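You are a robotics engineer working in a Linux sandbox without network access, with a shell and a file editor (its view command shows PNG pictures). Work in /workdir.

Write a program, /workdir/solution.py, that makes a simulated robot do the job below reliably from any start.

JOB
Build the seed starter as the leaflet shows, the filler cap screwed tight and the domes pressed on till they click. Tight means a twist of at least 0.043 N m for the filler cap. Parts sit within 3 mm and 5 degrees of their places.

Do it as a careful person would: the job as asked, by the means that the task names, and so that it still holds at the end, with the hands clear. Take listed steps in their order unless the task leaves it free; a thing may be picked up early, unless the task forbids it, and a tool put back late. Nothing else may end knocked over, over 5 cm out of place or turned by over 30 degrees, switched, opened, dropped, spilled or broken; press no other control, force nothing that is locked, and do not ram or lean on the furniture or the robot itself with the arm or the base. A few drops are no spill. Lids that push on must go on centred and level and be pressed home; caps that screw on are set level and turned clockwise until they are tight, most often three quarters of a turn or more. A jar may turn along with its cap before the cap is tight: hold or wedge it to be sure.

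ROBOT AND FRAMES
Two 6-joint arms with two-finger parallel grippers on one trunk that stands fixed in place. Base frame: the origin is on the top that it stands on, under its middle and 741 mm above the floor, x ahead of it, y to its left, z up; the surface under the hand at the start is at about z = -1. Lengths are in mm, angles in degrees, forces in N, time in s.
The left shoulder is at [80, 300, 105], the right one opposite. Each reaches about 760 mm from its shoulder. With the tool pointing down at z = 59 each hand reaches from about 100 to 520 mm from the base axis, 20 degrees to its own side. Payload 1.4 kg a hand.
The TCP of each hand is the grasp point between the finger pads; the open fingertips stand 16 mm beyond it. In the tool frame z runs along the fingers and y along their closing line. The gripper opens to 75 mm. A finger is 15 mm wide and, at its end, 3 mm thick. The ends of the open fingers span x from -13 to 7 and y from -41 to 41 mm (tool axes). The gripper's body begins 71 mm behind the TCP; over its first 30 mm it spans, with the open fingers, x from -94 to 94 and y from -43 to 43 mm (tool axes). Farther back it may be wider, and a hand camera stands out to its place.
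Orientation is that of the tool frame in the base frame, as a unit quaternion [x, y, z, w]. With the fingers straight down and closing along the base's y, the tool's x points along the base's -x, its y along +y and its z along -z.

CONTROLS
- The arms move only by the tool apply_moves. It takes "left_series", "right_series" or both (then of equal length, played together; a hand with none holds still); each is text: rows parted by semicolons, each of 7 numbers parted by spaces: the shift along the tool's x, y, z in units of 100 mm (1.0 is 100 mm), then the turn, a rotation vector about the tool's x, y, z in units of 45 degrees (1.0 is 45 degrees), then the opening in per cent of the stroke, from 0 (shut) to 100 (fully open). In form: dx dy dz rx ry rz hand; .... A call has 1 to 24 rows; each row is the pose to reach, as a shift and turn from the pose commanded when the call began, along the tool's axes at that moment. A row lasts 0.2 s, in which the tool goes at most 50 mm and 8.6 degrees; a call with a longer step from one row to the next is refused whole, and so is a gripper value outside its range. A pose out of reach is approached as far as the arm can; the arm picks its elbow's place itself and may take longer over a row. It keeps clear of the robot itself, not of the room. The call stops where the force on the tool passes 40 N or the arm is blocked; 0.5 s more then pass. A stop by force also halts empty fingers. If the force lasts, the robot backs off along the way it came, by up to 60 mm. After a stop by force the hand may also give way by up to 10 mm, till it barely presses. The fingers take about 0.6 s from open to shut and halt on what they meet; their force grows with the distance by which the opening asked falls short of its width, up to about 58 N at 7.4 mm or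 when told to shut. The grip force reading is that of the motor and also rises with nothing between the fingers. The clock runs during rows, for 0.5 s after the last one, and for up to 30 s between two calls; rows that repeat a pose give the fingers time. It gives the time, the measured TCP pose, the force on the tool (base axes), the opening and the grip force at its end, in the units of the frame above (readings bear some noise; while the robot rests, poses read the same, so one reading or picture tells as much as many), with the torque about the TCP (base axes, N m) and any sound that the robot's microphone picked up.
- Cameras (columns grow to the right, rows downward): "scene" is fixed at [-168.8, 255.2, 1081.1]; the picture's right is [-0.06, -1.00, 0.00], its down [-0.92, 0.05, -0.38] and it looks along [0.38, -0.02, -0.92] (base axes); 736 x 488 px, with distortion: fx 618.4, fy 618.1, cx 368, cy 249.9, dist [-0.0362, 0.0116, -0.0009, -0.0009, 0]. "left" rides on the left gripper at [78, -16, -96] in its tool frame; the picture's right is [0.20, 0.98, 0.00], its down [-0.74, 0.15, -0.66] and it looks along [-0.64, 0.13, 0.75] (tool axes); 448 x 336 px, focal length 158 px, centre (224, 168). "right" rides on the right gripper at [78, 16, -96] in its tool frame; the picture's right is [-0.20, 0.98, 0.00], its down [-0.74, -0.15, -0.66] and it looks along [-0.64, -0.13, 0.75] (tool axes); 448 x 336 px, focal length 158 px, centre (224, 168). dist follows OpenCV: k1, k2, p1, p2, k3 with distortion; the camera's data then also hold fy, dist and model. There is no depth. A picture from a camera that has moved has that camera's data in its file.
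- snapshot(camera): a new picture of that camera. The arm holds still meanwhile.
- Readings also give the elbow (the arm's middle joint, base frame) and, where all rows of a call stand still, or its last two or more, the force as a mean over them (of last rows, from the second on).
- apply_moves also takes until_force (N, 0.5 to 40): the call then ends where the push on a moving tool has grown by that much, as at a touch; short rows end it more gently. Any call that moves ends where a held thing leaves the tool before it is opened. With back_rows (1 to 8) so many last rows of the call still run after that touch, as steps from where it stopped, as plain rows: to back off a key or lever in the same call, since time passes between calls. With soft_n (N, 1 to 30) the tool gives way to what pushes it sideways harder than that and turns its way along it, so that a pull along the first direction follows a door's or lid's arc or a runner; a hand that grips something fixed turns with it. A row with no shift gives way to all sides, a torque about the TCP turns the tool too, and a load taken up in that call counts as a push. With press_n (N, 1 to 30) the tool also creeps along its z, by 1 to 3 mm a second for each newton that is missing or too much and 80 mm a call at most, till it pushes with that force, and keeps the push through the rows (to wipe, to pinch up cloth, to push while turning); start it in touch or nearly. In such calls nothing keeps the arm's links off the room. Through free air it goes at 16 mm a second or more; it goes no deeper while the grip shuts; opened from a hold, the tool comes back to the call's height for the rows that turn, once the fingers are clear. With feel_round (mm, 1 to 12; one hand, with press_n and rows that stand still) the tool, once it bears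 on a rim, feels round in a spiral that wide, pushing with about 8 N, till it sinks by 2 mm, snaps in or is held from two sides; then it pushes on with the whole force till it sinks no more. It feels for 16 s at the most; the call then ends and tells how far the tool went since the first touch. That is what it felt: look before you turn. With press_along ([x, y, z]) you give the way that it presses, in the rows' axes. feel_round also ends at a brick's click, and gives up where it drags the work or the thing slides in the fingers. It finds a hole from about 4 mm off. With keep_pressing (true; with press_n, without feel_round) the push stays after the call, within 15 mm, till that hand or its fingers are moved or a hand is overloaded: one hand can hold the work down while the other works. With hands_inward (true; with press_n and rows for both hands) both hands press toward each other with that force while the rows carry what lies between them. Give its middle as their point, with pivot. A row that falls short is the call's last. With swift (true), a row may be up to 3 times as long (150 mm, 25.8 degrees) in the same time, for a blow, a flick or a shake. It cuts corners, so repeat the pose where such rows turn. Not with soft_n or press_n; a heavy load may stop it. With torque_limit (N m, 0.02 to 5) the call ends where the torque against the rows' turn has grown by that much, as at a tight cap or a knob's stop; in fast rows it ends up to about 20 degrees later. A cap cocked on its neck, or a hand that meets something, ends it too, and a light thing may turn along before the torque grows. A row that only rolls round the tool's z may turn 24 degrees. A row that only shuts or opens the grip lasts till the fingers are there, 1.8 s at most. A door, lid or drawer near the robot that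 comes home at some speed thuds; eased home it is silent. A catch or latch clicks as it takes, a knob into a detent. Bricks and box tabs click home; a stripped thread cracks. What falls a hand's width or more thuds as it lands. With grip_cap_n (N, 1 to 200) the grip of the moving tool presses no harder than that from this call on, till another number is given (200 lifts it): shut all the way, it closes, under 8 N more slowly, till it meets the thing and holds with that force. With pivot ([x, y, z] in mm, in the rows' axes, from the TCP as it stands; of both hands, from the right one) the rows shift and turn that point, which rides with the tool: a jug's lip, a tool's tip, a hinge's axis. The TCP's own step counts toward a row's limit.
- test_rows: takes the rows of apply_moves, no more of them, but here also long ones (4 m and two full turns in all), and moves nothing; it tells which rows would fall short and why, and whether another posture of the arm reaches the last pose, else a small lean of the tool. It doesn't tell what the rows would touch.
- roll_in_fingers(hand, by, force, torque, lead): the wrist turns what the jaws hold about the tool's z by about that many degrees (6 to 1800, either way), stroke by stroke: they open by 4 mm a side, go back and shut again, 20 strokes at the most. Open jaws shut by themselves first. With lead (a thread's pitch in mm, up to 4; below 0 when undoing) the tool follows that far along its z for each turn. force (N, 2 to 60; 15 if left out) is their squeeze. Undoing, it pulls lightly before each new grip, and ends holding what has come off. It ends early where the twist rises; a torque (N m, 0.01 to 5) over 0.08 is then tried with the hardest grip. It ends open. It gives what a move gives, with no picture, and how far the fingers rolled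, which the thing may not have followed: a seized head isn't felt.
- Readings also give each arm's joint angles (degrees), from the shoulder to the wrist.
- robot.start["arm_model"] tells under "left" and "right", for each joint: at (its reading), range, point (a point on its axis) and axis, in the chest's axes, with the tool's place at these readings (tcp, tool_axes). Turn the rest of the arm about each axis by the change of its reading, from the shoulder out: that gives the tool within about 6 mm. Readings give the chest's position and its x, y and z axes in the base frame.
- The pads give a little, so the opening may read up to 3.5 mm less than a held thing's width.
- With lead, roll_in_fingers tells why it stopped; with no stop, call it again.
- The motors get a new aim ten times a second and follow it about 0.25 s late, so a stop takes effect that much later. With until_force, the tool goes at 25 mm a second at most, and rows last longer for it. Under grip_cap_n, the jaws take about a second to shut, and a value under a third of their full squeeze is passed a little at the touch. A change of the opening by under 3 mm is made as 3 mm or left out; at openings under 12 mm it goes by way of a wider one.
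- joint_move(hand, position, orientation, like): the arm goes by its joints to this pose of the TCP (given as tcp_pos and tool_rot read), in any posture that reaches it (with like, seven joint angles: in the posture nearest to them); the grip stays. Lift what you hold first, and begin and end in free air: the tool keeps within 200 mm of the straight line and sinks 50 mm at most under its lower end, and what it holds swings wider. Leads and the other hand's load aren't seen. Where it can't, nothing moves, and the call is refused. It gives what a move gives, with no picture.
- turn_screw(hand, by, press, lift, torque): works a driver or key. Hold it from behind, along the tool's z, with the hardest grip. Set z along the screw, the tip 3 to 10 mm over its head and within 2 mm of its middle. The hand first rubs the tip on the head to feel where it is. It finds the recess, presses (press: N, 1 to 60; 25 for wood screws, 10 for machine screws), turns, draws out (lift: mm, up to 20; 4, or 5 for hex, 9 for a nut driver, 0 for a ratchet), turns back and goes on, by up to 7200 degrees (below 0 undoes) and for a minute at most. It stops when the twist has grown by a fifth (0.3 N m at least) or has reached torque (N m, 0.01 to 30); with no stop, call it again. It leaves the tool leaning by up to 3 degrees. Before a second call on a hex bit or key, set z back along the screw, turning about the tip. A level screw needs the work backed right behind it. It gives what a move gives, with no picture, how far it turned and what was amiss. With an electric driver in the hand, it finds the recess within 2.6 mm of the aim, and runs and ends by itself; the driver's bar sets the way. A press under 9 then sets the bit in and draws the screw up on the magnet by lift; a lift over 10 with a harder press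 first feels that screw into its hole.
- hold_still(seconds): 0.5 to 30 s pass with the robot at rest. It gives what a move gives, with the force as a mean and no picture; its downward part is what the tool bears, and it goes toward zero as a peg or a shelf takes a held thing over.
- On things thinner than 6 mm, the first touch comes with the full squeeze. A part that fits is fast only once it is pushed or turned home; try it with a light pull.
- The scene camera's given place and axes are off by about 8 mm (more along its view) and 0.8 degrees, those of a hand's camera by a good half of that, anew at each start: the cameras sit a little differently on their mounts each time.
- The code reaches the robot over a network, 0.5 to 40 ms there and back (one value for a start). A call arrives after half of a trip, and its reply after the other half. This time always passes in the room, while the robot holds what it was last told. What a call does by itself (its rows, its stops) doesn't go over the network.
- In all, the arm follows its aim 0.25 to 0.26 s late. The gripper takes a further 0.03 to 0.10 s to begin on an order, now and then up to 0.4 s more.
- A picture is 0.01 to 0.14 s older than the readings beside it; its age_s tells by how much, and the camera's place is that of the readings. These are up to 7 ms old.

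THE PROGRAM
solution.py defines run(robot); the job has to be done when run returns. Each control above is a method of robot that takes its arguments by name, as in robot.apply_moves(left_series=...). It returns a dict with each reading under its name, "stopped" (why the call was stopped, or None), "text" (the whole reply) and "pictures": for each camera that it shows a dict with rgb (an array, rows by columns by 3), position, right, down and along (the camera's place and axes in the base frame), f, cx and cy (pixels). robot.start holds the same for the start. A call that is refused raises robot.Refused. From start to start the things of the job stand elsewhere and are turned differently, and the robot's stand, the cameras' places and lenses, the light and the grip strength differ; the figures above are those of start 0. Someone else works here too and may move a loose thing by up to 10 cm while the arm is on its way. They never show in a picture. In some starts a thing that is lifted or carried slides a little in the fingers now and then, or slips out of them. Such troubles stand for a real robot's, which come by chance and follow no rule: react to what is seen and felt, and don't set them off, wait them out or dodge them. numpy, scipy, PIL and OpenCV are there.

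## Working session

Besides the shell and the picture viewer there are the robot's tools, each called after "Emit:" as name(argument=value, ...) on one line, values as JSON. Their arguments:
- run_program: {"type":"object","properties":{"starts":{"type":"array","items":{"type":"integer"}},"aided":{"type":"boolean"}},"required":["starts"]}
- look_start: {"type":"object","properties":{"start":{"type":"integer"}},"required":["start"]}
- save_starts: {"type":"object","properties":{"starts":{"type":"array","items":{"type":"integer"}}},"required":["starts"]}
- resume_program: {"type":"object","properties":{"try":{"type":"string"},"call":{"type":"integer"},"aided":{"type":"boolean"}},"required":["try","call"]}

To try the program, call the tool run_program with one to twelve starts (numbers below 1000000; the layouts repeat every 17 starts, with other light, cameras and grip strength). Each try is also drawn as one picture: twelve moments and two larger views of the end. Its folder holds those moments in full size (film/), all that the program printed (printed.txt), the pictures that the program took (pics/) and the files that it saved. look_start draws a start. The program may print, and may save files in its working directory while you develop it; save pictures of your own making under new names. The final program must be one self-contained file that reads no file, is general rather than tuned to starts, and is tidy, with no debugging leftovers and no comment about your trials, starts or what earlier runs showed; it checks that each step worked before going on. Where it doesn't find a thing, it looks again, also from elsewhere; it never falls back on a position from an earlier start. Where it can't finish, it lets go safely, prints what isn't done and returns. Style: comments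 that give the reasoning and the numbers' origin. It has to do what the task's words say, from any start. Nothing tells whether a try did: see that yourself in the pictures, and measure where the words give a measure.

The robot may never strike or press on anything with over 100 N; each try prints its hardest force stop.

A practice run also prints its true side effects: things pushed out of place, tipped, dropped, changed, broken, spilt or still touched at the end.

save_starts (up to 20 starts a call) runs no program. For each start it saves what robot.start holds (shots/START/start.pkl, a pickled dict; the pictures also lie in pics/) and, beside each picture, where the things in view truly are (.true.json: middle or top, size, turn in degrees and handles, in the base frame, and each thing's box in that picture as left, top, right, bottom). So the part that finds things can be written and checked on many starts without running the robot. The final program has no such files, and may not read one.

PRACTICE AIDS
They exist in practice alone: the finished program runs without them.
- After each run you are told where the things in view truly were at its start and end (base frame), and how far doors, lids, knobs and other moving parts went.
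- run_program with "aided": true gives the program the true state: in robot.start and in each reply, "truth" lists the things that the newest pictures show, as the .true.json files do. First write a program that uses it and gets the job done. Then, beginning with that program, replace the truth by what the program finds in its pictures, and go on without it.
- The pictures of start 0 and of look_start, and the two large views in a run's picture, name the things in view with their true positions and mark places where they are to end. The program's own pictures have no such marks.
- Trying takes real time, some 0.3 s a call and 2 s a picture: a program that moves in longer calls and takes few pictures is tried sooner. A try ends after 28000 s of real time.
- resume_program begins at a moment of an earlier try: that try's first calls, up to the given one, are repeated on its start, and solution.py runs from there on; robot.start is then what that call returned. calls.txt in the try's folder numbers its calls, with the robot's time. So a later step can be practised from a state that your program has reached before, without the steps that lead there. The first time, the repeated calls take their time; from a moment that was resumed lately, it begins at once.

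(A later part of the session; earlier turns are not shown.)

```bash
cd /workdir && cat src/f_hand.py src/g_job.py
```

```text
# ---------------------------------------------------------------- taking and setting

ANY_WAY = range(-180, 180, 15)
FINGERTIP = 16.3  # mm beyond the TCP
STANDOFF = 40.0  # the hand comes and goes along its fingers, over this distance

# How each kind of part is held: the squeeze (N), and the ways to take it, best
# first, as (width, spot for the fingertips, headings, tilts). Tall parts need
# a tilt, as the wrist cannot point straight down so high up. The deck is held
# by the web between two holes.
GRIPS = {
    "pump": (25, [(12.8, (0, 0, 38), ANY_WAY, (0, 10, 20))]),
    "deck": (45, [(24, (x, 0, 7), (0, 180), (0, -8, 8)) for x in (5, -57)]),
    "cap": (12, [(35, (0, 0, 3), ANY_WAY, (0,))]),
    "basket": (12, [(50, (0, 0, 42), ANY_WAY, (0, 10, 20))]),
    "pellet": (5, [(28.3, (0, 0, 44), ANY_WAY, (10, 20, 0, 30))]),
    "dome": (16, [(49, (0, 0, 5), ANY_WAY, (0, 10, 20))]),
    "mast": (50, [(20, (0, 0, 130), (0, 180), (28, 34))]),
    "lamp": (50, [(29, LAMP_SLEEVE + 4 * Z, (0,), (36,))] + [(38.6, (x, -29.6, 3), (-90, 90), (0, 12)) for x in (-32, 32)]),
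}
Grip = namedtuple("Grip", "tool width")  # the tool's pose in the part's axes, and the part's width there


def backed(T, mm=STANDOFF):
    return T @ pose(-mm * Z)


class Handler(Mover):
    """Chooses grips, takes parts and sets them down."""

    def comfort(self, T, opening, part, rise=15):
        """How well the hand can work on a part in this pose and up to rise mm above it: -inf if not at all."""
        points = hand_points(opening)
        clear = self.clearance([T, raised(T, 8), backed(T)], points, self.world.family(part))
        # The camera's middle has to stay 95 mm from the axis of the arm's foot.
        foot = min(norm(carry(at, MOUNT[:3, 3])[:2] - self.arm.points[0, :2]) for at in (T, backed(T))) - 95
        if clear.min() < 0.5 or foot < 0 or (q := self.solve(T)) is None:
            return -np.inf
        room = min(self.room(q), self.room(self.solve(raised(T, rise), q)))
        if self.room(q) < 2 or room < -3:
            return -np.inf
        return min(clear[1:].min(), 9) + 0.5 * min(room, 12) + 0.3 * min(foot, 20) - 0.02 * abs(q[5])

    def best_turn(self, part, seat, grip, known):
        """Of the turns that leave a part looking the same in its seat, the handiest: its comfort and the seat so turned."""
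        options = []
        for angle in range(0, 360, SYMMETRY[part.kind] or 15):
            turned = seat @ pose(R=rz(angle))
            key = tuple((turned @ grip.tool).round(2).ravel())
            if key not in known:
                known[key] = self.comfort(turned @ grip.tool, grip.width + 8, part, 5)
            options.append((known[key], turned))
        return max(options, key=lambda option: option[0])

    def best_grip(self, part, source, seat):
        """The grip that best takes a part from the source to the seat, after its merit."""
        best, known = (-np.inf, None), {}
        for i, (width, spot, headings, tilts) in enumerate(GRIPS[part.kind][1]):
            for k, tilt in enumerate(tilts):
                for heading in headings:
                    grip = Grip(hand_pose(np.array(spot) * self.world.scale + FINGERTIP * Z, heading, tilt),
                                width * self.world.scale)
                    merit = self.comfort(source @ grip.tool, grip.width + 14, part) - 3 * i - k
                    if merit > -np.inf:
                        merit += self.best_turn(part, seat, grip, known)[0]
                    if merit > best[0]:
                        best = merit, grip
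        return best

    def look_at(self, part):
        self.world.look(part)
        if not part.seen:
            part.lost = True
            raise Trouble(f"the {part.name} is not where it was")

    def shut_on(self, width, squeeze):
        self.fingers(0, grip_cap_n=squeeze)
        # The pads give by up to 3.5 mm.
        if not -4 < self.arm.gap - width < 2.5:
            raise Trouble(f"the fingers have closed to {self.arm.gap:.0f} mm, not {width:.0f} mm")
        self.arm.least_gap = self.arm.gap - 3.5

    def open_by(self, mm):
        self.arm.least_gap = -np.inf
        self.fingers(self.arm.gap + mm)

    def take(self, part, grip, rise):
        """Grip a part, lift it by rise mm and make sure that it is in the hand."""
        world = self.world
        self.arm.opening = grip.width + 14
        self.travel(backed(world.where(part) @ grip.tool))
        self.look_at(part)
        self.glide(backed(world.where(part) @ grip.tool, 20))
        self.look_at(part)
        self.settle(backed(world.where(part) @ grip.tool, 20), across=2, height=3, degrees=2, tries=2)
        self.glide(world.where(part) @ grip.tool, free=False)
        self.settle(world.where(part) @ grip.tool, across=1.2, height=1.5, tries=3)
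        place = inv(world.tool()) @ world.where(part)
        self.shut_on(grip.width, GRIPS[part.kind][0])
        # The closing fingers centre the part between them.
        place[1, 3] -= carry(place, grip.tool[:3, 3])[1]
        world.put(part, HAND, place, spread((1.2, 0.3, 0.5), (0.3, 0.4, 1.5), -place[:3, 3]))
        self.glide(raised(world.tool(), rise), free=False)
        world.look()

    def let_go(self, parent, place):
        """Leave the held part at a place on its new parent, and draw the hand back."""
        self.relax()
        self.world.put(self.held, parent, place, spread((0.6, 0.6, 0.2), (0.1, 0.1, 0.3)))
        self.open_by(9)
        self.glide(backed(self.world.tool()), free=False)
# ---------------------------------------------------------------- the job

HOVER = 7.0  # mm over a mouth while aiming: corrections with a run-up dip by up to 5 mm
PROBE = 5.0  # mm by which a part is first let into its mouth; if it lands on the rim, that is under 10 N
# For each kind: how far over its seat it enters the mouth, how far in it is
# let go or pressed on, the lift that frees it from the board, and the play (mm
# and degrees of turn) within which it is aimed.
Fit = namedtuple("Fit", "depth lowered lift play twist")
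FITS = {
    "pump": Fit(7.9, 7.9, 25, 0.6, 1.0),
    "deck": Fit(7.8, 7.8, 25, 0.5, 0.25),
    "cap": Fit(12.7, 8.3, 25, 0.5, 5),
    "basket": Fit(40.4, 40.4, 52, 2.0, 5),
    "pellet": Fit(51.4, 41, 30, 1.5, 5),
    "dome": Fit(6.3, 2.7, 25, 0.5, 5),
    "mast": Fit(68.1, 68.1, 50, 0.35, 1.0),
    "lamp": Fit(24, 24, 30, 1.0, 1.0),
}
# Where a part is tried next if it has landed on the rim, in mm along the line
# of sight, along which the camera judges worst, and across it.
RETRIES = [(0, 0), (0, 0), (0.8, 0), (-0.8, 0), (0, 0.6), (0, -0.6), (1.7, 0), (-1.7, 0)]
# Views that between them show the whole board: the hand's spot on it, heading and tilt.
VIEWS = [((0, -100, 140), 70, 0), ((130, -90, 125), 10, 20), ((190, -90, 110), -70, 0),
         ((40, -90, 120), -90, 0), ((-130, -110, 115), -30, 15), ((-200, -110, 105), 50, 0)]
PITCH = 3.0  # mm that the cap sinks in a turn


class Builder(Handler):
    """Goes through the leaflet's steps."""

    def survey(self):
        world = self.world
        self.arm.retake(self.arm.solve(pose((380, 292, 135), DOWN)))
        self.follow([self.reach(pose((250, 340, 160), DOWN))])
        world.put(world.board, None, pose((345, 375, 0), rz(-90)), spread((25, 50, 0.01), (0.01, 0.01, 5)))
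        world.look(first=True)
        for view in VIEWS:
            self.travel(world.where(world.board) @ hand_pose(*view), 30)
            world.look()

    def look(self):
        return self.world.look(self.world.parts["tank"])

    def nose(self):
        """The point of the held part that goes in first, in tool axes."""
        return carry(self.held.place, LAMP_SLEEVE * self.world.scale * (self.held.kind == "lamp"))

    def height_over(self, goal):
        """How far the held part's nose is above where it would be at a tool pose."""
        return (carry(self.world.tool(), self.nose()) - carry(goal, self.nose()))[2]

    def insert(self, part, parent, seat):
        """Lower the held part into its mouth, trying again where it lands on the rim."""
        world, fit = self.world, FITS[part.kind]

        def at(height):
            return raised(world.where(parent) @ seat, fit.depth * world.scale + height) @ inv(part.place)

        self.travel(at(22))
        self.look()
        for along, across in RETRIES:
            sight = world.tool()[:3, 1]
            aside = pose(along * np.cross(sight, Z) + across * sight)
            if part.kind == "lamp":
                self.hook(lambda: aside @ aside @ at(0))
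            else:
                self.probe(lambda: aside @ at(0), fit)
            self.look()
            note('probe', self.height_over(at(0)), self.arm.force)  # dev
            if self.height_over(at(0)) < 2.3 - min(PROBE, fit.lowered):
                break
            self.dip(-HOVER, self.nose())
        else:
            raise Trouble(f"the {part.name} does not go in")
        if fit.lowered > 15:
            self.glide(at(-fit.lowered * world.scale - 1), step=4, free=False)
        left = self.height_over(at(-fit.lowered * world.scale))
        if left > -1:
            self.dip(left + 3, self.nose())
        note('lowered', self.height_over(at(0)) / world.scale, self.arm.force)  # dev
        return at

    def probe(self, goal, fit):
        self.glide(raised(goal(), HOVER))
        for _ in range(2 if fit.play < 1 else 1):
            self.look()
            self.settle(goal(), self.nose(), fit.play, 2.5, (1.5, 1.5, fit.twist), short=HOVER)
        self.dip(self.height_over(goal()) + PROBE, self.nose())

    def hook(self, goal):
        world = self.world
        axes = world.where(world.parts["tank"])[:3, :3]
        corner = np.array([10.6, 6.6, 0]) * world.scale

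        def leaning(shift, share=1):
            pivot = pose(carry(goal(), self.nose()) + axes @ corner, axes)
            return pivot @ pose(shift, turn(np.radians([-12, 8, 0]) * share)) @ inv(pivot) @ goal()

        self.probe(lambda: leaning((4, 4, -1)), FITS["lamp"])
        note('touch', inv(pose(R=axes))[:3, :3] @ (carry(world.tool(), self.nose()) - carry(goal(), self.nose())), self.arm.force)  # dev
        slide = axes @ (-8, -8, 0)
        self.nudge({0: slide[0], 1: slide[1]}, self.nose(), [0, 3])
        note('slid', inv(pose(R=axes))[:3, :3] @ (carry(world.tool(), self.nose()) - carry(goal(), self.nose())), self.arm.force)  # dev
        self.glide(leaning((-1, -1, -8), 0.5), step=3, free=False)
        note('half', inv(pose(R=axes))[:3, :3] @ (carry(world.tool(), self.nose()) - carry(goal(), self.nose())), self.arm.force)  # dev
        self.glide(leaning((0, 0, -10), 0), step=3, free=False)

    def press(self, part):
        """Push a dome down, harder and harder, till it clicks."""
        for force in (10, 15, 20, 25, 30, 35):
            if "snap" in self.arm.sounds:
                return
            self.push(-force * Z, self.nose())
            note('press', force, self.arm.force)  # dev
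        if "snap" not in self.arm.sounds:
            raise Trouble(f"the {part.name} has not clicked")

    def swing(self, cap, hold, degrees, sink=0, **options):
        """Turn the hand about the cap's axis, clockwise from above. hold is the tool's pose on the cap, but for that turn."""
        axis, q, path = self.world.where(cap), self.world.joints(), []
        now = yaw_of(inv(axis) @ self.world.tool() @ inv(hold))
        for t in np.linspace(0, 1, 2 + int(abs(degrees) / 6))[1:]:
            q = self.reach(axis @ pose(-t * sink * Z, rz(now - t * degrees)) @ hold, q)
            path.append(q)
        self.follow(path, free=False, **options)
        return axis @ pose(R=rz(now - degrees)) @ hold

    def screw(self, cap, deck, seat):
        world = self.world
        width = GRIPS["cap"][1][0][0] * world.scale
        hold = inv(cap.place)
        world.put(cap, deck, raised(seat, 4.4), spread((0.3, 0.3, 1), 0.1))
        for stroke in range(6):
            for k in range(4):
                if self.arm.q[5] > -75:
                    self.swing(cap, hold, 35, 1)
                    note('turn', stroke, self.arm.q[5], (inv(world.tool()) @ world.where(cap))[:3, 3], self.arm.force, self.arm.moment * 100, self.arm.gap)  # dev
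            self.relax()
            self.open_by(12)
            world.loosen(cap, spread((0.01, 0.01, 1.5), 0.01))
            self.look()
            hold = hand_pose(16 * Z) @ pose(2 * X)
            goal = self.swing(cap, hold, self.arm.q[5] - 70)
            self.look()
            note('cap', cap.place[:3, 3] / world.scale, yaw_of(world.parts['tank'].place), world.parts['tank'].place[:3, 3])  # dev
            self.settle(self.swing(cap, hold, 4), across=1.0, height=2, degrees=(1.5, 1.5, 5), tries=5)
            self.shut_on(width, GRIPS["cap"][0])
        self.relax()
        self.open_by(12)
        self.glide(backed(world.tool()), free=False)

    def turn_round(self, part, goal):
        """Set a part down on a free spot of the board, turned so that it can be taken the way its goal needs."""
        world, best = self.world, (-np.inf,)
        points = part.points * world.scale
        for x in range(-250, 0, 40):
            for y in range(-130, 30, 35):
                for angle in (-15, 10, 35):
                    place = pose(np.array((x, y, 0)) * world.scale, rz(angle))
                    spot = world.where(world.board) @ place
                    if self.clearance([raised(spot, 15)], points, [part])[0] > 14:
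                        onward = self.best_grip(part, spot, goal)[0]
                        if onward > best[0]:
                            merit, grip = self.best_grip(part, world.where(part), spot)
                            best = max(best, (min(merit + 5, onward), grip, place), key=lambda option: option[0])
        if best[0] == -np.inf:
            raise Trouble(f"there is no way to take the {part.name}")
        _, grip, place = best
        note('turn round', best[0], place[:2, 3], yaw_of(place), grip.tool[:3, 3])  # dev
        self.take(part, grip, 25)
        self.travel(raised(world.where(world.board) @ place, 15) @ inv(part.place))
        self.look()
        self.glide(raised(world.where(world.board) @ place, -3) @ inv(part.place), step=4, free=False)
        T = inv(world.where(world.board)) @ world.where(part)
        self.let_go(world.board, pose(T[:3, 3] * (1, 1, 0), rz(yaw_of(T))))

    def fit(self, name, parent, spot):
        world = self.world
        part, parent = world.parts[name], world.parts[parent]
        fit = FITS[part.kind]
        goal = raised(world.spot(parent, spot), (fit.depth - fit.lowered) * world.scale + 2)
        if self.best_grip(part, world.where(part), goal)[1] is None:
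            self.turn_round(part, goal)
        merit, grip = self.best_grip(part, world.where(part), goal)
        note('grip', merit, self.solve(world.where(part) @ grip.tool))  # dev
        self.take(part, grip, fit.lift)
        note('in hand', d6(offset(inv(part.place), grip.tool)), self.arm.gap)  # dev
        turned = self.best_turn(part, goal, Grip(inv(part.place), grip.width), {})[1]
        seat = pose(np.array(spot) * world.scale) @ inv(goal) @ turned
        self.arm.sounds = ""
        at = self.insert(part, parent, seat)
        if part.kind == "cap":
            self.screw(part, parent, seat)
        else:
            if part.kind == "dome":
                self.press(part)
            if part.kind in ("mast", "lamp"):  # dev
                for f in (8, 15):  # dev
                    self.push(-f * Z, self.nose()); note('push', f, self.height_over(at(0)) / world.scale, self.arm.force)  # dev
            self.let_go(parent, seat)
        self.look()
        say(name, part.seen, part.shown, part.edge_match, float(part.colour_match))  # dev


def run(robot):
    builder = Builder(robot)
    builder.survey()
    for step in STEPS:
        builder.fit(*step)
```

```bash
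cd /workdir && sed -n 1,290p src/d_see.py
```

```text
# ---------------------------------------------------------------- pictures

COLOUR_BINS = (48, 48, 10)


def colour_bins(rgb):
    """Histogram cell of each colour: two hue axes and a coarse brightness, as the exposure varies."""
    r, g, b = np.moveaxis(np.asarray(rgb, np.float32), -1, 0)
    total = r + g + b + 24
    cell = [((r - g) / total + 0.35) / 0.02, ((b - (r + g) / 2) / total + 0.5) / 0.022, np.log2(total / 24) / 0.5]
    return np.ravel_multi_index([c.astype(int) for c in cell], COLOUR_BINS, mode="clip")


class View:
    """One hand camera picture, ready for finding edges and colours in it."""

    def __init__(self, picture):
        self.rgb = np.ascontiguousarray(picture["rgb"], np.uint8)
        self.f = picture["f"]
        self.centre = np.array([picture["cx"], picture["cy"]]) - 0.5
        self.size = np.array(self.rgb.shape[1::-1])
        # Hue counts for more than brightness, so that shadows make weaker edges than parts do.
        ycc = cv2.cvtColor(self.rgb.astype(np.float32), cv2.COLOR_RGB2YCrCb) * np.float32([1, 1.5, 1.5])
        self.image = cv2.GaussianBlur(ycc, (0, 0), 0.6)
        self.colours = colour_bins(cv2.GaussianBlur(self.rgb, (0, 0), 0.8))
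        self.camera = self.hidden = self._edge_maps = None
        self._likeness = {}

    def likeness(self, palette):
        if palette not in self._likeness:
            self._likeness[palette] = palette.likeness(self.colours)
        return self._likeness[palette]

    def project(self, points):
        """Pixels and depths of world points."""
        Q = (points - self.camera[:3, 3]) @ self.camera[:3, :3]
        return Q[..., :2] / np.maximum(Q[..., 2:], 1e-3) * self.f + self.centre, Q[..., 2]

    def rays(self, pixels):
        return np.c_[(pixels - self.centre) / self.f, np.ones(len(pixels))] @ self.camera[:3, :3].T

    def index(self, pixels):
        cell = np.clip(pixels + 0.5, 0, self.size - 1).astype(int)
        return cell[..., 1], cell[..., 0]

    def shows(self, points):
        pixels, depth = self.project(points)
        return (depth > 15) & ~self.hidden[self.index(pixels)]

    def across(self, edges):
        """For edge points: the pixel, the direction across the edge (outward on a
        silhouette), the pixels moved that way per mm of each axis, and a weight."""
        pixels, depth = self.project(edges[:, 0])
        along = (self.project(edges[:, 0] + 0.1 * edges[:, 1])[0] - pixels) * 10
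        normal = unit(np.c_[along[:, 1], -along[:, 0]])
        slope = np.c_[normal * self.f, -(normal * (pixels - self.centre)).sum(1)] / depth[:, None]
        slope = slope @ self.camera[:3, :3].T
        side = np.where((slope * edges[:, 2]).sum(1) < 0, -1, 1)[:, None]
        return pixels, normal * side, slope * side, np.minimum(norm(along) * SPACING / 3, 1)

    def steps(self, pixels, normal, reach):
        """Where the picture changes across each edge point: offsets in pixels and strengths of 0 to 1."""
        s = np.arange(-reach - 1, reach + 1.1, 0.5)
        profile = 0
        for k in (-1, 0, 1):
            at = (pixels + k * normal[:, ::-1] * (-1, 1))[:, None] + s[:, None] * normal[:, None]
            profile = profile + cv2.remap(self.image, at.astype(np.float32), None, cv2.INTER_CUBIC,
                                          borderMode=cv2.BORDER_REPLICATE) / 3
        change = norm(profile[:, 2:] - profile[:, :-2])
        a, b, c = change[:, :-2], change[:, 1:-1], change[:, 2:]
        peak = (b > a) & (b >= c)
        offsets = s[2:-2] + 0.25 * (a - c) / np.minimum(a - 2 * b + c, -1e-6) * peak
        # A step counts less if it is as faint as the grain, or the halo of a stronger one beside it.
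        return offsets, peak * b * b / (b * b + 16) * b / (maximum_filter1d(b, 11, axis=1) + 1e-6)

    def edge_maps(self):
        """Edge strength for eight directions, sharp and blurred, less its mean in the surroundings."""
        if self._edge_maps is None:
            gx, gy = cv2.Sobel(self.image, cv2.CV_32F, 1, 0) / 8, cv2.Sobel(self.image, cv2.CV_32F, 0, 1) / 8
            slopes = [norm(gx * np.cos(a) + gy * np.sin(a)).astype(np.float32) for a in np.arange(8) * np.pi / 8]
            strong = [np.maximum(slopes[k] - 1.5 * slopes[(k + 4) % 8], 0) for k in range(8)]
            strong = [g / (g + 5) for g in strong]
            self._edge_maps = np.array([[gain * (cv2.GaussianBlur(g, (0, 0), blur) - 0.7 * cv2.GaussianBlur(g, (0, 0), 5))
                                         for g in strong] for blur, gain in ((0.7, 1.5), (2, 2.5))])
        return self._edge_maps


def nearest_step(offsets, strengths, expected, width):
    """The step that best agrees with the expected offset, and how well."""
    merit = strengths * np.exp(-0.5 * ((offsets - expected[:, None]) / np.reshape(width, (-1, 1))) ** 2)
    best = np.arange(len(merit)), merit.argmax(1)
    return offsets[best], merit[best]


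class Palette:
    """A part's colours under this start's light, learnt from the pictures."""

    def __init__(self, rough):
        self.polished = rough is None  # then it takes on the colours around it, which tell nothing
        guess = np.zeros(COLOUR_BINS)
        guess.flat[colour_bins(rough or (0, 0, 0))] = 30
        self.guess = gaussian_filter(guess, (2.2, 2.5, 1.3))
        self.own = np.zeros(COLOUR_BINS)
        self.other = np.zeros(COLOUR_BINS)

    @staticmethod
    def count(cells):
        return np.bincount(cells.ravel(), minlength=np.prod(COLOUR_BINS)).reshape(COLOUR_BINS).astype(float)

    def likeness(self, colours):
        """For each pixel, from 0 to 1, how much likelier its colour is on the part than off it."""
        if self.polished:
            return np.full(colours.shape, 0.5, np.float32)
        own = self.guess + gaussian_filter(self.own, (0.7, 0.7, 0.8))
        other = gaussian_filter(self.other + self.count(colours[::6, ::6]), (0.7, 0.7, 0.8))
        own, other = own / own.sum(), other / other.sum()
        return (own / (own + 2 * other + 1e-5)).astype(np.float32).ravel()[colours]


# ---------------------------------------------------------------- what is where

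def spread(shift, twist, pivot=(0, 0, 0), axes=np.eye(3)):
    """Covariance of a pose that may be off by shift (mm) and by twist (degrees) about the pivot."""
    lever = np.eye(6)
    lever[:3, 3:] = np.cross(np.eye(3), pivot)
    root = lever @ np.kron(np.eye(2), axes) * np.r_[shift * np.ones(3), np.radians(twist) * np.ones(3)]
    return root @ root.T


class Part:
    """A rigid thing, placed in the axes of what carries it: another part, the hand or (None) the room."""

    def __init__(self, name, kind, palette, parent, place, slot):
        self.name, self.kind, self.palette = name, kind, palette
        self.solids = SHAPES[kind]
        self.box = np.array([np.min([s.box[0] for s in self.solids], 0), np.max([s.box[1] for s in self.solids], 0)])
        points = np.vstack([s.edges[:, 0] for s in self.solids])
        self.points = points[np.unique((points // 9).astype(int), axis=0, return_index=True)[1]]
        self.parent, self.place = parent, place
        self.slot = slice(slot, slot + 6)
        self.lost = False
        # From the last picture: how many of its edge points should show, and
        # the shares of them and of its area that look right.
        self.shown = self.edge_match = self.colour_match = 0.0

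    @property
    def seen(self):
        return self.shown >= 10 and self.edge_match > 0.45 and self.colour_match > 0.35

    def chain(self):
        """The part and those that carry it."""
        return [self] + (self.parent.chain() if isinstance(self.parent, Part) else [])

    @property
    def in_hand(self):
        return self.chain()[-1].parent == HAND


HAND = "hand"
SHAPE_DOUBT = 0.8  # mm; so a small part's seeming size tells next to nothing of its distance
NUDGE = spread((5, 5, 0.01), (0.01, 0.01, 2))  # what a careless touch does to a standing thing
# Places in the estimate: the camera on its mount; five rows of joint errors
# (zero, flex under the motor's torque, play, sag under the arm's weight, and a
# rest that fades as the arm moves on); the stand's height and lean; the scale.
CAMERA, JOINT_ERRORS, STAND, SCALE = slice(0, 6), slice(6, 36), slice(36, 42), 42
FADING = slice(30, 36)


class World:
    """One Kalman estimate of the arm's errors and of every part's pose.

    The world's z = 0 is the board's top. Each picture is matched with the
    edges that the shapes should show in it, the fingers' included, so the
    camera, the fingers and the parts all come out in the same axes.
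    """

    def __init__(self, arm):
        self.arm = arm
        self.random = np.random.default_rng(0)
        self.board = Part("board", "board", Palette((130, 90, 55)), None, pose(), SCALE + 1)
        self.parts = {"board": self.board}
        palettes = {}
        for name, kind, colour, spot in PACKING:
            self.parts[name] = Part(name, kind, palettes.setdefault(colour, Palette(colour)), self.board,
                                    pose(np.array(spot[:3]) * USUAL_SCALE, rz(spot[3])), SCALE + 1 + 6 * len(self.parts))
        big = np.array([1, 1, 1, 0, 0, 0.0])
        wrist = 1 - big
        self.errors = np.r_[np.zeros(12), -0.04 * big - 0.5 * wrist, -0.12, 0, 0, -0.04 * np.ones(3), np.zeros(18), USUAL_SCALE]
        sigma = np.r_[4, 4, 4, np.radians([0.6] * 3), 0.01, 1.5, 1.5, 2.5, 2.5, 4, 0.03 * big + 0.25 * wrist,
                      0.07, 0.01, 0.01, 0.07 * np.ones(3), 0.03 * big + 0.3 * wrist, 0.07 * big + 0.12 * wrist,
                      0.01, 0.01, 8, np.radians([0.6, 0.6, 0.001]), 0.04]
        self.errors[STAND][2] = -6  # the board is 9 mm thick and the table a little below the base
        self.fading = sigma[FADING] ** 2
        self.doubt = np.diag(np.r_[sigma ** 2, np.ones(6 * len(self.parts))])
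        self.moved = np.zeros(len(self.doubt))  # tentative changes, not yet weighed against the doubt
        for part in self.parts.values():
            self.put(part, part.parent, part.place, spread((1, 1, 0.1), (0.1, 0.1, 0.7)))
        self.last_q = arm.q.copy()
        self.view = None

    @property
    def scale(self):
        return self.errors[SCALE]

    def error_terms(self, q, lead):
        """What the five rows of joint errors are multiplied by, with the aims leading by lead."""
        weight = self.arm.gravity(q)
        motor = STIFFNESS * lead - weight
        return np.array([np.ones(6), motor, np.tanh(motor / [0.3, 0.3, 0.3, 0.1, 0.1, 0.1]), weight, np.ones(6)])

    def joint_error(self, q, lead):
        return (self.errors[JOINT_ERRORS].reshape(5, 6) * self.error_terms(q, lead)).sum(0)

    def joints(self):
        """The true joint angles."""
        return self.arm.q + self.joint_error(self.arm.q, self.arm.aim - self.arm.q)

    def stand(self):
        foot = pose(self.arm.points[0])
        return nudged(foot, self.errors[STAND]) @ inv(foot)

    def tool(self):
        return self.stand() @ self.arm.tool(self.joints())

    def where(self, part):
        if part is None:
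            return pose()
        return self.tool() if part == HAND else self.where(part.parent) @ part.place

    def spot(self, part, point):
        """The pose of a point of a part's shape."""
        return self.where(part) @ pose(np.array(point) * self.scale)

    def put(self, part, parent, place, doubt):
        """Take a part to be at this place of a (new) parent, forgetting what was known of it."""
        part.parent, part.place, part.lost = parent, place, False
        self.doubt[part.slot] = self.doubt[:, part.slot] = self.moved[part.slot] = 0
        self.doubt[part.slot, part.slot] = doubt

    def loosen(self, part, doubt):
        self.doubt[part.slot, part.slot] += doubt

    def shift(self, d):
        grown = 1 + d[SCALE] / self.scale
        self.errors += d[:SCALE + 1]
        self.moved += d
        for part in self.parts.values():
            if isinstance(part.parent, Part):
                part.place = pose(part.place[:3, 3] * grown, part.place[:3, :3])
            part.place = nudged(part.place, d[part.slot])

    def layout(self):
        """The pose of each part whose place is known."""
        poses = {None: pose(), HAND: self.tool()}
        for part in sorted(self.parts.values(), key=lambda p: len(p.chain())):
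            if not part.lost and part.parent in poses:
                poses[part] = poses[part.parent] @ part.place
        return {part: T for part, T in poses.items() if isinstance(part, Part)}

    # ---- what a picture should show

    def aim_view(self):
        """Set the picture's camera pose, and mask the gripper and the picture's rim."""
        view, tool = self.view, self.tool()
        view.camera = tool @ nudged(MOUNT, self.errors[CAMERA])
        mask = np.ones(view.size[::-1], np.uint8)
        mask[2:-2, 2:-2] = 0
        for hull in finger_hulls(self.arm.gap) + [lattice((-90, -48, -150), (10, 48, -65), 200)]:
            cv2.fillConvexPoly(mask, cv2.convexHull(view.project(carry(tool, hull))[0].round().astype(np.int32)), 1)
        view.hidden = cv2.dilate(mask, np.ones((5, 5), np.uint8)) > 0

    def hits(self, rays, layout):
        """For each part, how far along each ray from the camera it is met."""
        eye = self.view.camera[:3, 3]
        found = np.full((max(len(layout), 1), len(rays)), np.inf)
        for k, (part, T) in enumerate(layout.items()):
            e, d = carry(inv(T), eye) / self.scale, rays @ T[:3, :3] / self.scale
            middle, reach = part.box.mean(0) - e, norm(part.box[1] - part.box[0]) / 2
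            near = norm(np.cross(unit(d), middle)) < reach
            if near.any():
                found[k, near] = np.min([s.first_hit(e, d[near]) for s in part.solids], 0)
        return found

    def outline(self, part, T):
        eye = carry(inv(T), self.view.camera[:3, 3]) / self.scale
        edges = np.concatenate([s.outline(eye) for s in part.solids])
        if part.kind == "dome":  # smooth: only its silhouette makes an edge
            edges = edges[norm(edges[:, 2]) > 0]
        edges = edges @ T[:3, :3].T
        edges[:, 0] = edges[:, 0] * self.scale + T[:3, 3]
```

```bash
cd /workdir && sed -n 290,550p src/d_see.py
```

```text
        edges[:, 0] = edges[:, 0] * self.scale + T[:3, 3]
        return edges

    def finger_edges(self):
        tool = self.tool()
        edges = finger_outline(self.arm.gap) @ tool[:3, :3].T
        edges[:, 0] += tool[:3, 3]
        return edges

    def unhidden(self, points, layout):
        rays = points - self.view.camera[:3, 3]
        return (1 - self.hits(rays, layout).min(0)) * norm(rays) < 0.7

    def expected_edges(self, layout):
        """All edge points that should show, and the number of the part that each is on."""
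        edges = [self.outline(part, T) for part, T in layout.items()]
        owner = np.repeat(np.arange(len(edges)), [len(e) for e in edges])
        edges = np.concatenate(edges)
        keep = np.flatnonzero(self.view.shows(edges[:, 0]))
        keep = keep[self.unhidden(edges[keep, 0], layout)]
        fingers = self.finger_edges()
        fingers = fingers[self.unhidden(fingers[:, 0], layout)]
        return np.vstack([edges[keep], fingers]), np.r_[owner[keep], np.full(len(fingers), len(layout))]

    def leverage(self, part):
        """How a part (or the hand) seems to shift and turn before the camera with each number of the estimate."""
        origin = self.where(part)[:3, 3]

        def about(point, R=np.eye(3)):
            return np.block([[R, np.cross(R.T, origin - point).T], [0 * R, R]])

        tool, stand = self.tool(), self.stand()
        H = np.zeros((6, len(self.doubt)))
        H[:, CAMERA] = -about(self.view.camera[:3, 3], tool[:3, :3])
        if part == HAND:
            return H
        if not part.in_hand:
            per_joint = -about(tool[:3, 3], stand[:3, :3]) @ self.arm.jacobian(self.joints())
            H[:, JOINT_ERRORS] = np.tile(per_joint, 5) * self.error_terms(self.arm.q, self.arm.aim - self.arm.q).ravel()
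            H[:, STAND] = -about(carry(stand, self.arm.points[0]))
        T = tool if part.in_hand else pose()
        for link in part.chain()[::-1]:
            H[:, link.slot] = about(carry(T, link.place[:3, 3]), T[:3, :3])
            H[:3, SCALE] += isinstance(link.parent, Part) * T[:3, :3] @ link.place[:3, 3] / self.scale
            T = T @ link.place
        return H

    def sensitivity(self, points, slope, owner, layout):
        """How many pixels each edge point moves across its edge with each number of the estimate, and
        with each part seeming stretched along its axes, as bevels, glare and blur make it seem."""
        J, stretch = np.zeros((len(points), len(self.doubt))), np.zeros((len(points), len(layout), 3))
        for k, (part, T) in enumerate([*layout.items(), (HAND, self.tool())]):
            rows = owner == k
            if not rows.any():
                continue
            arms = points[rows] - T[:3, 3]
            J[rows] = np.c_[slope[rows], np.cross(arms, slope[rows])] @ self.leverage(part)
            if part != HAND:
                J[rows, SCALE] += (slope[rows] * arms).sum(1) / self.scale
                outward = 2 * (arms @ T[:3, :3] / self.scale - part.box.mean(0)) / (part.box[1] - part.box[0])
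                stretch[rows, k] = slope[rows] @ T[:3, :3] * outward * SHAPE_DOUBT
        return J, stretch.reshape(len(points), -1)

    def believe(self, part, T):
        """Change the estimate, as little as it takes, so that the part shows where T shows now."""
        seen = inv(self.view.camera) @ T
        for _ in range(3):
            H = self.leverage(part)
            miss = offset(self.view.camera @ seen, self.where(part))
            self.shift(self.doubt @ H.T @ np.linalg.solve(H @ self.doubt @ H.T + spread(0.1, 0.05), miss))
            self.aim_view()

    # ---- learning from a picture

    def snap(self):
        """Take a picture; what may have changed since the last one becomes less certain."""
        picture = self.arm.robot.snapshot(camera="left")["pictures"]["left"]
        self.view = View(picture)
        keep = 0.9 * np.exp(-np.abs(self.arm.q - self.last_q).max() / 15)
        self.last_q = self.arm.q.copy()
        self.errors[FADING] *= keep
        self.doubt[FADING] *= keep
        self.doubt[:, FADING] *= keep
        self.doubt[FADING, FADING] += np.diag(self.fading * (1 - keep ** 2))
        self.doubt[CAMERA, CAMERA] += spread(0.03, 0.01)
        for part in self.parts.values():
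            self.loosen(part, spread((0.08, 0.03, 0.15), (0.03, 0.1, 0.05), -part.place[:3, 3]) if part.parent == HAND
                        else spread((0.15, 0.15, 0.02), (0.01, 0.01, 0.05)))
        self.aim_view()

    def match_colours(self, layout):
        """Rate how much of each part's area has its colour; returns the pixels' colours and owners."""
        view = self.view
        pixels = np.argwhere(~view.hidden[1::3, 1::3])[:, ::-1] * 3 + 1
        depth = self.hits(view.rays(pixels), layout)
        owner = np.where(np.isfinite(depth.min(0)), depth.argmin(0), -1)
        for k, part in enumerate(layout):
            area = pixels[owner == k]
            part.colour_match = view.likeness(part.palette)[view.index(area)].mean() if len(area) else 0.0
        return view.colours[view.index(pixels)], owner

    def absorb(self, widths=(2.0, 1.0), trust_colours=True):
        """Fit the estimate to the picture's edges, looking for them in ever narrower bands."""
        view, layout, n = self.view, self.layout(), len(self.doubt)
        units = np.sqrt(np.diag(self.doubt))
        prior = block_diag(np.linalg.inv(self.doubt / np.outer(units, units)), np.eye(3 * len(layout)))
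        self.match_colours(layout)
        for width in widths:
            layout = self.layout()
            edges, owner = self.expected_edges(layout)
            pixels, normal, slope, weight = view.across(edges)
            offsets, strengths = view.steps(pixels, normal, int(2 * width + 2.5))
            J, stretch = self.sensitivity(edges[:, 0], slope, owner, layout)
            J = np.c_[J * units, stretch]
            shown = np.bincount(owner, weight, len(layout) + 1)
            # A part that is not where it was must not drag the rest along.
            usable = np.array([p.colour_match > 0.25 or p is self.board or not trust_colours for p in layout] + [True])
            d = np.zeros(len(prior))
            for narrowing in (1, 1, 0.85, 0.7, 0.7):
                found, merit = nearest_step(offsets, strengths, J @ d, width * narrowing)
                match = np.bincount(owner, merit * weight, len(shown)) / (shown + 1e-6)
                # Errors along one part's edges go together, so many points tell little more than a few dozen.
                trust = usable * np.clip((match - 0.25) / 0.25, 0, 1) / (0.25 * width ** 2 * (1 + shown / 40))
                weighted = J.T * (merit * weight * trust[owner])
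                information = prior + weighted @ J
                d = np.linalg.solve(information, weighted @ found - prior[:, :n] @ (self.moved / units))
            self.shift(d[:n] * units)
            self.aim_view()
        self.doubt = np.linalg.inv(information)[:n, :n] * np.outer(units, units)
        self.doubt = (self.doubt + self.doubt.T) / 2
        self.moved[:] = 0
        merit = nearest_step(offsets, strengths, J @ d, 1.0)[1]
        match = np.bincount(owner, merit * weight, len(shown)) / (shown + 1e-6)
        for part in self.parts.values():
            part.shown = 0.0
        for k, part in enumerate(layout):
            part.shown, part.edge_match = shown[k], match[k]
        self.learn_colours(trust_colours)
        return (match[:-1] @ shown[:-1]) / (shown[:-1].sum() + 1e-6)

    def learn_colours(self, trust_colours):
        layout = self.layout()
        colours, owner = self.match_colours(layout)
        for palette in {part.palette for part in layout}:
            mine = [(k, p) for k, p in enumerate(layout) if p.palette is palette]
            sure = [k for k, p in mine if p.shown > 12 and p.edge_match > 0.6
                    and (p.colour_match > 0.35 or not trust_colours or not palette.own.any())]
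            palette.own += palette.count(colours[np.isin(owner, sure)])
            if sure:
                palette.other += palette.count(colours[~np.isin(owner, [k for k, _ in mine])])

    # ---- searching a picture

    def best_fit(self, edges, owner, likeness, origin, doubt, tries, blurs):
        """The shift and turn about origin, within the doubt, that lays edge points best on the picture's
        edges, with their owners' colours inside. Random draws are bred on ever sharper maps.
        Returns a score of up to about 1.5, and that shift and turn."""
        view = self.view
        _, normal, _, weight = view.across(edges)
        direction = np.round(np.arctan2(normal[:, 1], normal[:, 0]) * 8 / np.pi).astype(int) % 8
        rim = norm(edges[:, 2]) > 0
        values, vectors = np.linalg.eigh(doubt)
        root = vectors * np.sqrt(np.maximum(values, 0))
        maps = {b: np.array([cv2.GaussianBlur(m, (0, 0), b) for m in likeness]) for b in set(blurs)}

        def score(draws, blur):
            d = draws @ root.T
            turns = Rotation.from_rotvec(d[:, 3:]).as_matrix().transpose(0, 2, 1)
            at = view.project((edges[:, 0] - origin) @ turns + (origin + d[:, None, :3]))[0]
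            inside, outside = (maps[blur][(owner, *view.index(at + s * (1 + blur) * normal))] for s in (-1, 1))
            fit = view.edge_maps()[(int(blur > 1), direction, *view.index(at))] * min(1, 2 / blur)
            fit = fit + np.where(rim, inside - 0.7 * outside, 0.25 * (inside + outside))
            counted = weight * ~view.hidden[view.index(at)]
            return (fit * counted).sum(1) / (0.8 * counted.sum(1) + 0.2 * weight.sum()) - 0.002 * (draws ** 2).sum(1)

        draws = self.random.normal(size=(tries, 6))
        draws[0] = 0
        for k, blur in enumerate(blurs):
            scores = np.concatenate([score(some, blur) for some in np.array_split(draws, len(draws) // 200 + 1)])
            best = draws[np.argsort(-scores)[:12]]
            a, b, c = best[self.random.integers(len(best), size=(3, 108))]
            draws = np.vstack([best, a + 0.8 * (b - c) * self.random.random((108, 1))
                               + self.random.normal(size=(108, 6)) * self.random.random((108, 1)) * 0.3 * 0.8 ** k])
        return scores.max(), root @ best[0]

    def search(self, group, T, doubt, tries=150, blurs=(3, 2, 2, 1, 1, 1)):
        """The pose near T, within the doubt (world axes), at which the first part of the group,
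        and the others with it, best fit the picture. Returns the score and the pose."""
        view, layout = self.view, self.layout()
        back = inv(self.where(group[0]))
        layout.update({part: T @ back @ self.where(part) for part in group})
        edges = [self.outline(part, layout[part]) for part in group]
        owner = np.repeat(np.arange(len(group)), [len(e) for e in edges])
        edges = np.concatenate(edges)
        pixels, depth = view.project(edges[:, 0])
        keep = np.flatnonzero((depth > 15) & (np.abs(pixels - view.centre) < view.centre + 20).all(1))
        keep = keep[::len(keep) // (250 * min(len(group), 4)) + 1]
        keep = keep[self.unhidden(edges[keep, 0], layout)]
        if len(keep) < 8:
            return 0.0, T
        likeness = [view.likeness(part.palette) for part in group]
        score, d = self.best_fit(edges[keep], owner[keep], likeness, T[:3, 3], doubt, tries, blurs)
        return score, nudged(T, d)

    def find_fingers(self):
        """Place the camera roughly on its mount, by where the dark fingers show."""
        view, tool = self.view, self.tool()
        view.hidden = np.zeros_like(view.hidden)
        dark = 1 / (1 + (view.image[..., 0] / 70) ** 4)
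        edges = self.finger_edges()
        d = self.best_fit(edges, np.zeros(len(edges), int), [dark], tool[:3, 3], spread(5, 0.5), 1500,
                          (4, 3, 2, 2, 2, 1, 1, 1, 1))[1]
        self.errors[CAMERA] = offset(inv(nudged(tool, d)) @ view.camera, MOUNT)
        self.aim_view()

    def family(self, part):
        """The part and all that it carries."""
        return [p for p in self.layout() if part in p.chain()]

    def realign(self, part, jump, proof=0.06):
        """Line a part up with the picture, coarse to fine. Beyond its usual doubt, it may have
        jumped (a covariance in its carrier's axes), if that raises the score by at least proof."""
        group = [p for p in self.family(part) if p is not self.board]
        start = T = self.where(group[0])
        H = self.leverage(group[0])
        usual = 2 * H @ self.doubt @ H.T
        doubt = usual + H[:, part.slot] @ jump @ H[:, part.slot].T
        reach = min(100, norm(part.box[1] - part.box[0]) / 2)
        blur = np.sqrt(np.trace(doubt[:3, :3]) + reach ** 2 * np.trace(doubt[3:, 3:]))
        score = 0
        for wide, tries, blurs in ((15, 1500, (12, 12, 8, 8, 5, 3, 2)), (4, 300, (5, 3, 3, 2, 2, 1, 1)),
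                                   (1.5, 150, (3, 2, 2, 1, 1, 1))):
            if blur > wide:
                score, T = self.search(group, T, doubt, tries, blurs)
                doubt, blur = doubt * (wide / blur) ** 2, wide
        if part is not self.board and (part.in_hand or score > self.search(group, start, doubt, 1, (1,))[0] + proof): note('realign', part.name, float(self.search(group, start, doubt, 1, (1,))[0]), float(score), d6(offset(T, start)))  # dev
        if score > 0.45 and score > self.search(group, start, doubt, 1, (1,))[0] + proof:
            d = offset(T, start)
            if d @ np.linalg.solve(usual + spread(0.3, 0.3), d) > 12:
                self.loosen(part, jump)
            self.believe(group[0], T)

    def look(self, *watched, first=False):
        """Take a picture and bring the estimate up to date, allowing that the watched parts
        have been pushed and that the held one has slid. Returns the share of edges that fit."""
        self.snap()
        if first:
            self.find_fingers()
        self.realign(self.board, NUDGE)
        for part in self.layout():
            if part.parent == HAND:
                # Its weight or a push slides it up or down, or swings it about the line between the pads.
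                slide = spread((0, 0, 4), 0, axes=self.tool()[:3, :3].T)
                self.realign(part, slide + spread((0.7, 0.2, 0.2), (0.3, 3, 0.5), -part.place[:3, 3]), 0.2)
            elif part in watched:
                self.realign(part, NUDGE if part.parent is self.board else spread(1.5, 2))
        return self.absorb((3, 2, 1.4, 1), trust_colours=False) if first else self.absorb()
```

```bash
cd /workdir && cat src/z_dev.py mk.sh n.sh ed.py dry.py t4.py t6.py; ls runs; ls runs/019_start4 | head -20
```

```text
# ---- development only
import pickle, time, traceback, zlib
np.set_printoptions(precision=1, suppress=True, linewidth=200)
LOG = []
NOTES = []
def note(*a):
    NOTES.append(f"[{len(LOG)}] " + " ".join(f"{x:.2f}" if isinstance(x, float) else str(x) for x in a))
def say(*a):
    note(*a); print(NOTES[-1])
def d6(d): return np.r_[d[:3], np.degrees(d[3:])]
class Recorder:
    def __init__(s, r):
        s.r = r; s.start = r.start; s.Refused = r.Refused
    def __getattr__(s, name):
        def call(**kw):
            o = getattr(s.r, name)(**kw)
            LOG.append(dict(name=name, kw=kw, o=o))
            extra = {k: v for k, v in o.items() if not k.startswith(('left_', 'right_', 'chest', 'left joints', 'right joints')) and k not in ('text', 'truth', 'pictures', 'clock', 'taken') and v is not None}
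            if extra and name != 'test_rows': note('EXTRA', name, extra)
            return o
        return call
_look, _put, _loosen = World.look, World.put, World.loosen
FOCUS, EVENTS, INSIDE = [None], [], [0]
def _dev_put(w, part, parent, place, doubt):
    if not INSIDE[0] and LOG: EVENTS.append(('put', part.name, getattr(parent, 'name', parent), place.copy(), doubt))
    _put(w, part, parent, place, doubt)
def _dev_loosen(w, part, doubt):
    if not INSIDE[0] and LOG: EVENTS.append(('loosen', part.name, doubt))
    _loosen(w, part, doubt)
World.put, World.loosen = _dev_put, _dev_loosen
def _dev_look(w, *a, **k):
    aim = w.arm.aim.copy(); lost = [n for n, p in w.parts.items() if p.lost]
    INSIDE[0] = 1; m = _look(w, *a, **k); INSIDE[0] = 0
    LOG[-1].update(events=EVENTS[:], watched=[p.name for p in a], kw=k, focus=FOCUS[0], lost=lost); EVENTS.clear()
    lay = w.layout(); e, o = w.expected_edges(lay); parts = list(lay)
    n = sum(x['name'] == 'snapshot' for x in LOG)
    LOG[-1].update(aim=aim, px=w.view.project(e[:, 0])[0].astype('f4'), camera=w.view.camera, scale=w.scale, tool=w.tool(), hidden=np.packbits(w.view.hidden),
                   state=np.array([0 if not p.seen else 2 if p.in_hand else 1 for p in parts] + [3])[o].astype('u1'), poses={p.name: T for p, T in lay.items()})
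    bad = [f'{p.name}:{p.shown:.0f}/{p.edge_match:.2f}/{p.colour_match:.2f}' for p in parts[1:] if p.shown >= 20 and (not p.seen or p.in_hand)]
    tr = LOG[-1]['o'].get('truth'); more = []
    if tr:
        tr = tr['things'] if isinstance(tr, dict) else tr
        def true(p):
            c = carry(lay[p], p.box.mean(0) * w.scale) - w.errors[38] * Z
            if p.kind == 'deck': c[2] -= 3.9
            key = {'lamp': 'head'}.get(p.kind, p.kind)
            t = min((t for t in tr if t['name'].endswith(key) and 'centre' in t), key=lambda t: norm(t['centre'] - c), default=None)
            return t and (c - t['centre'], t)
        ref = true(w.parts['tank']); p = w.parts.get(FOCUS[0])
        if p in lay and true(p):
            e, t = true(p); more = ['| err', e - (ref[0] if ref else 0), 'true', *[int(v) for v in t['centre']], 'tilt', t['tilt'], 'yaw', int(t['yaw'])]
    note(f'look#{n}', float(m), *bad, *more)
    return m
World.look = _dev_look
_settle = Mover.settle
def _dev_settle(m, goal, point=(0, 0, 0), *a, **k):
    n = len(LOG); f = lambda: d6(offset(goal @ pose(point), m.world.tool() @ pose(point))); d0 = f()
    ok = _settle(m, goal, point, *a, **k)
    note('settle', ok, len(LOG) - n, d0, '->', f())
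    return ok
Mover.settle = _dev_settle
STATES = {}
def _state(b):
    w, a = b.world, b.arm
    return pickle.dumps(dict(
        arm={k: v for k, v in vars(a).items() if k != 'robot'},
        world={k: v for k, v in vars(w).items() if k not in ('arm', 'board', 'parts', 'view')},
        job={k: v for k, v in vars(b).items() if k not in ('arm', 'world')},
        parts={n: ({k: v for k, v in vars(p).items() if k not in ('palette', 'solids', 'parent', 'box', 'points')}, getattr(p.parent, 'name', p.parent), {k: v for k, v in vars(p.palette).items() if k in ('own', 'other')}) for n, p in w.parts.items()}))
def _restore(b, blob):
    s = pickle.loads(blob); w = b.world
    vars(b.arm).update(s['arm']); vars(w).update(s['world']); vars(b).update(s['job'])
    for n, (v, parent, pal) in s['parts'].items():
        p = w.parts[n]; vars(p).update(v); p.parent = w.parts.get(parent, parent); vars(p.palette).update(pal)
if 'Builder' in globals():
    _survey, _fit = Builder.survey, Builder.fit
    def _dev_survey(b):
        if RESUME: _restore(b, zlib.decompress(SAVED[1][RESUME[1]][1])); b.skip = True
        else: _survey(b)
    def _dev_fit(b, name, *a):
        if RESUME and name == RESUME[1]: b.skip = False
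        if getattr(b, 'skip', False) or (ONLY and not any(o in name for o in ONLY)): return
        if name not in STATES: STATES[name] = (BASE + len(LOG), zlib.compress(_state(b)))
        FOCUS[0] = name; note('=====', name, 'call', BASE + len(LOG))
        return _fit(b, name, *a)
    Builder.survey, Builder.fit = _dev_survey, _dev_fit
_run = run
def run(robot):
    global SAVED, BASE
    t = time.time(); r = Recorder(robot); BASE = 0
    if RESUME:
        SAVED = pickle.load(open(f'/workdir/runs/{RESUME[0]}/state.pkl', 'rb')); r.start = SAVED[0]; BASE = SAVED[1][RESUME[1]][0]
    try: _run(r)
    except Exception: say(' | '.join(l.strip().replace('File "solution.py", ', '') for l in traceback.format_exc().split('\n') if l[:4] != '    ' and '_dev' not in l)[-500:])
    finally:
        print(len(LOG), 'calls', sum(x['name'] == 'snapshot' for x in LOG), 'pics', round(time.time() - t), 's', 'cpu', round(time.process_time()))
        if type(robot).__name__ != 'Offline':
            pickle.dump((r.start, LOG), open('log.pkl', 'wb')); open('notes.txt', 'w').write('\n'.join(NOTES) + '\n')
            pickle.dump((r.start, STATES), open('state.pkl', 'wb'))
#!/bin/bash
# [RESUME="('run','step')"] [ONLY="['deck']"] mk.sh [extra files] : dev build
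cd /workdir; (for f in src/[a-y]_*.py "$@" src/z_dev.py; do cat $f; echo; echo; done; echo "RESUME = ${RESUME:-None}"; echo "ONLY = ${ONLY:-None}") > solution.py; python -m py_compile solution.py
#!/bin/bash
# n.sh RUN step [grep -v pattern]
awk -v s="===== $2" 'index($0,"=====")&&!index($0,s){p=0} index($0,s){p=1} p' runs/$1/notes.txt | grep -Ev "${3:-zzzz}" | sed -E 's/ +/ /g; s/\[ /[/g; s/ \]/]/g; s/\. / /g; s/\.\]/]/g' | cut -c1-190
def sub(f,a,b,n=1):
    import glob
    f=glob.glob(f'src/{f}_*.py')[0] if len(f)==1 else f
    s=open(f).read(); assert s.count(a)==n or (n==0 and a in s),(f,s.count(a),a); open(f,'w').write(s.replace(a,b))
def cut(f,a,b,new):
    """replace from the start of a up to the start of b (None: the end)"""
    import glob
    f=glob.glob(f'src/{f}_*.py')[0] if len(f)==1 else f
    s=open(f).read(); assert s.count(a)==1,(f,s.count(a),a); i=s.index(a); j=len(s) if b is None else s.index(b,i+1); open(f,'w').write(s[:i]+new+s[j:])
"""dry run of the planner on an ideal arm"""
import sys,time,pickle,numpy as np
import solution as S
from ov import load
start=load('015_start1')[0]; lay=np.load('layouts.npy')
class Offline:
    Refused=KeyError
    def __init__(s): s.start=start; s.a=S.Arm(s); s.q=s.a.q.copy(); s.aim=s.q.copy(); s.gap=75; s.rows=0
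    def go(s,aim):
        s.aim=aim; l=s.a.lag(s.q,1); s.q=np.clip(s.q,aim-l,aim+l)
    def reply(s):
        T=s.a.tool(s.q)
        return {'left_joint angles':np.insert(s.q,2,0),'left_tcp_pos':T[:3,3],'left_tool_rot':S.Rotation.from_matrix(T[:3,:3]).as_quat(),'left_finger_gap':s.gap,'left_force':[0,0,0],'left_moment':[0,0,0],'stopped':None}
    def joint_move(s,like,**k): s.go(np.array(like)[S.JOINTS]); return s.reply()
    def apply_moves(s,left_series,**k):
        T=s.a.tool(s.aim)
        for r in left_series.split(';'):
            v=np.array(r.split(),float); s.go(s.a.solve(T@S.pose(v[:3]*100,S.turn(np.radians(v[3:6]*45))),s.aim)); s.rows+=1
        s.gap=max(v[6]*.75,W[0] if v[6]==0 else 0)
        return s.reply()
W=[0]
_shut=S.Handler.shut_on
def shut(m,width,*a): W[0]=width; _shut(m,width,*a)
S.Handler.shut_on=shut
S.Builder.press=lambda *a: None
def look(w,*a,first=False,**k):
    if first:
        cx,cy,z,yaw,k=L; k*=240/250; d=np.zeros(len(w.doubt)); d[42]=k-w.scale; w.shift(d)
        w.board.place=S.pose((cx,cy,0),S.rz(yaw))@S.pose((0,-11.6*k,0)); w.errors[38]=-z
    for p in w.parts.values(): p.shown=50; p.edge_match=p.colour_match=1.
    return 1.
S.World.look=look
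S.say=lambda *a: (S.note(*a), print(*a) if 'Trace' in str(a[0]) or 'File' in str(a[0]) else 0)
for s in map(int,sys.argv[1:]):
    L=lay[s]; S.LOG.clear(); S.NOTES.clear(); r=Offline(); S.run(r)
    print(s,r.rows,[n.split()[2] for n in S.NOTES if ' grip ' in n],[n for n in S.NOTES if 'turn round' in n])
    open('/tmp/notes.txt','w').write('\n'.join(S.NOTES))
from dev import *
from ov import load
S=lib('src/[a-f]_*.py')
start,L=load('015_start1')
lay=np.load('layouts.npy')
for s in range(17):
    m=S.Handler(Fake(start)); w=m.world; cx,cy,z,yaw,k=lay[s]; k*=240/250
    T=S.pose((cx,cy,0),S.rz(yaw))@S.pose((0,-11.6*k,0)); w.errors[38]=-z
    out=[]
    for h in (73+8+145,205+21+8):
        out.append(next((t for t in range(0,60) if m.room(m.solve(T@S.hand_pose((0,66.6*k,h*k),0,t)))>5),None))
    print(s,lay[s],out)
from dev import *
from ov import load
S=lib('src/[a-f]_*.py')
def calls(run):
    start,L=load(run); a=S.Arm(Fake(start)); aim=None; out=[]
    for i,x in enumerate(L):
        if x['name']=='snapshot': aim=x['aim']; continue
        q0=a.q.copy(); a.read(x['o'])
        if x['name']!='apply_moves' or aim is None: aim=None; continue
        T=a.tool(aim); aims=[aim]
        for r in x['kw']['left_series'].split(';'):
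            v=np.array(r.split(),float); aims.append(a.solve(T@S.pose(v[:3]*100,S.turn(np.radians(v[3:6]*45))),aims[-1]))
        aim=aims[-1]; out.append(dict(n=i+1,q0=q0,q=a.q.copy(),aims=np.array(aims),F=a.force,g=a.gravity(a.q),gap=a.gap))
    return out
if __name__=='__main__':
    C=calls(sys.argv[1]); pickle.dump(C,open(f'/tmp/calls_{sys.argv[1]}.pkl','wb'))
    for c in C:
        if int(sys.argv[2])<=c['n']<=int(sys.argv[3]):
            A=c['aims']; f=lambda j: ('   .     ' if abs(A[:,j]-A[0,j]).max()<.02 else f"{'R' if (A[-1,j]-A[1,j])*(A[1,j]-A[0,j])<-1e-3 else ' '}{A[-1,j]-c['q0'][j]:+5.2f}   ")[:7]+f"{c['q'][j]-c['q0'][j]:+5.2f} {A[-1,j]-c['q'][j]:+5.2f}"
            print(c['n'],*[f(j) for j in range(6)],sep='|')
002_start1
003_start12
004_start12
005_start2
006_start2
007_start5
008_start4
009_start4
010_start0
010_start1
010_start13
010_start3
010_start4
010_start5
010_start6
010_start8
011_start0
012_start0
013_start4
014_start4
015_start1
015_start4
016_start4
017_start4
018_start18
018_start4
019_start18
019_start4
calls.txt
film
film.png
log.pkl
notes.txt
pics
printed.txt
solution.py
state.pkl
```

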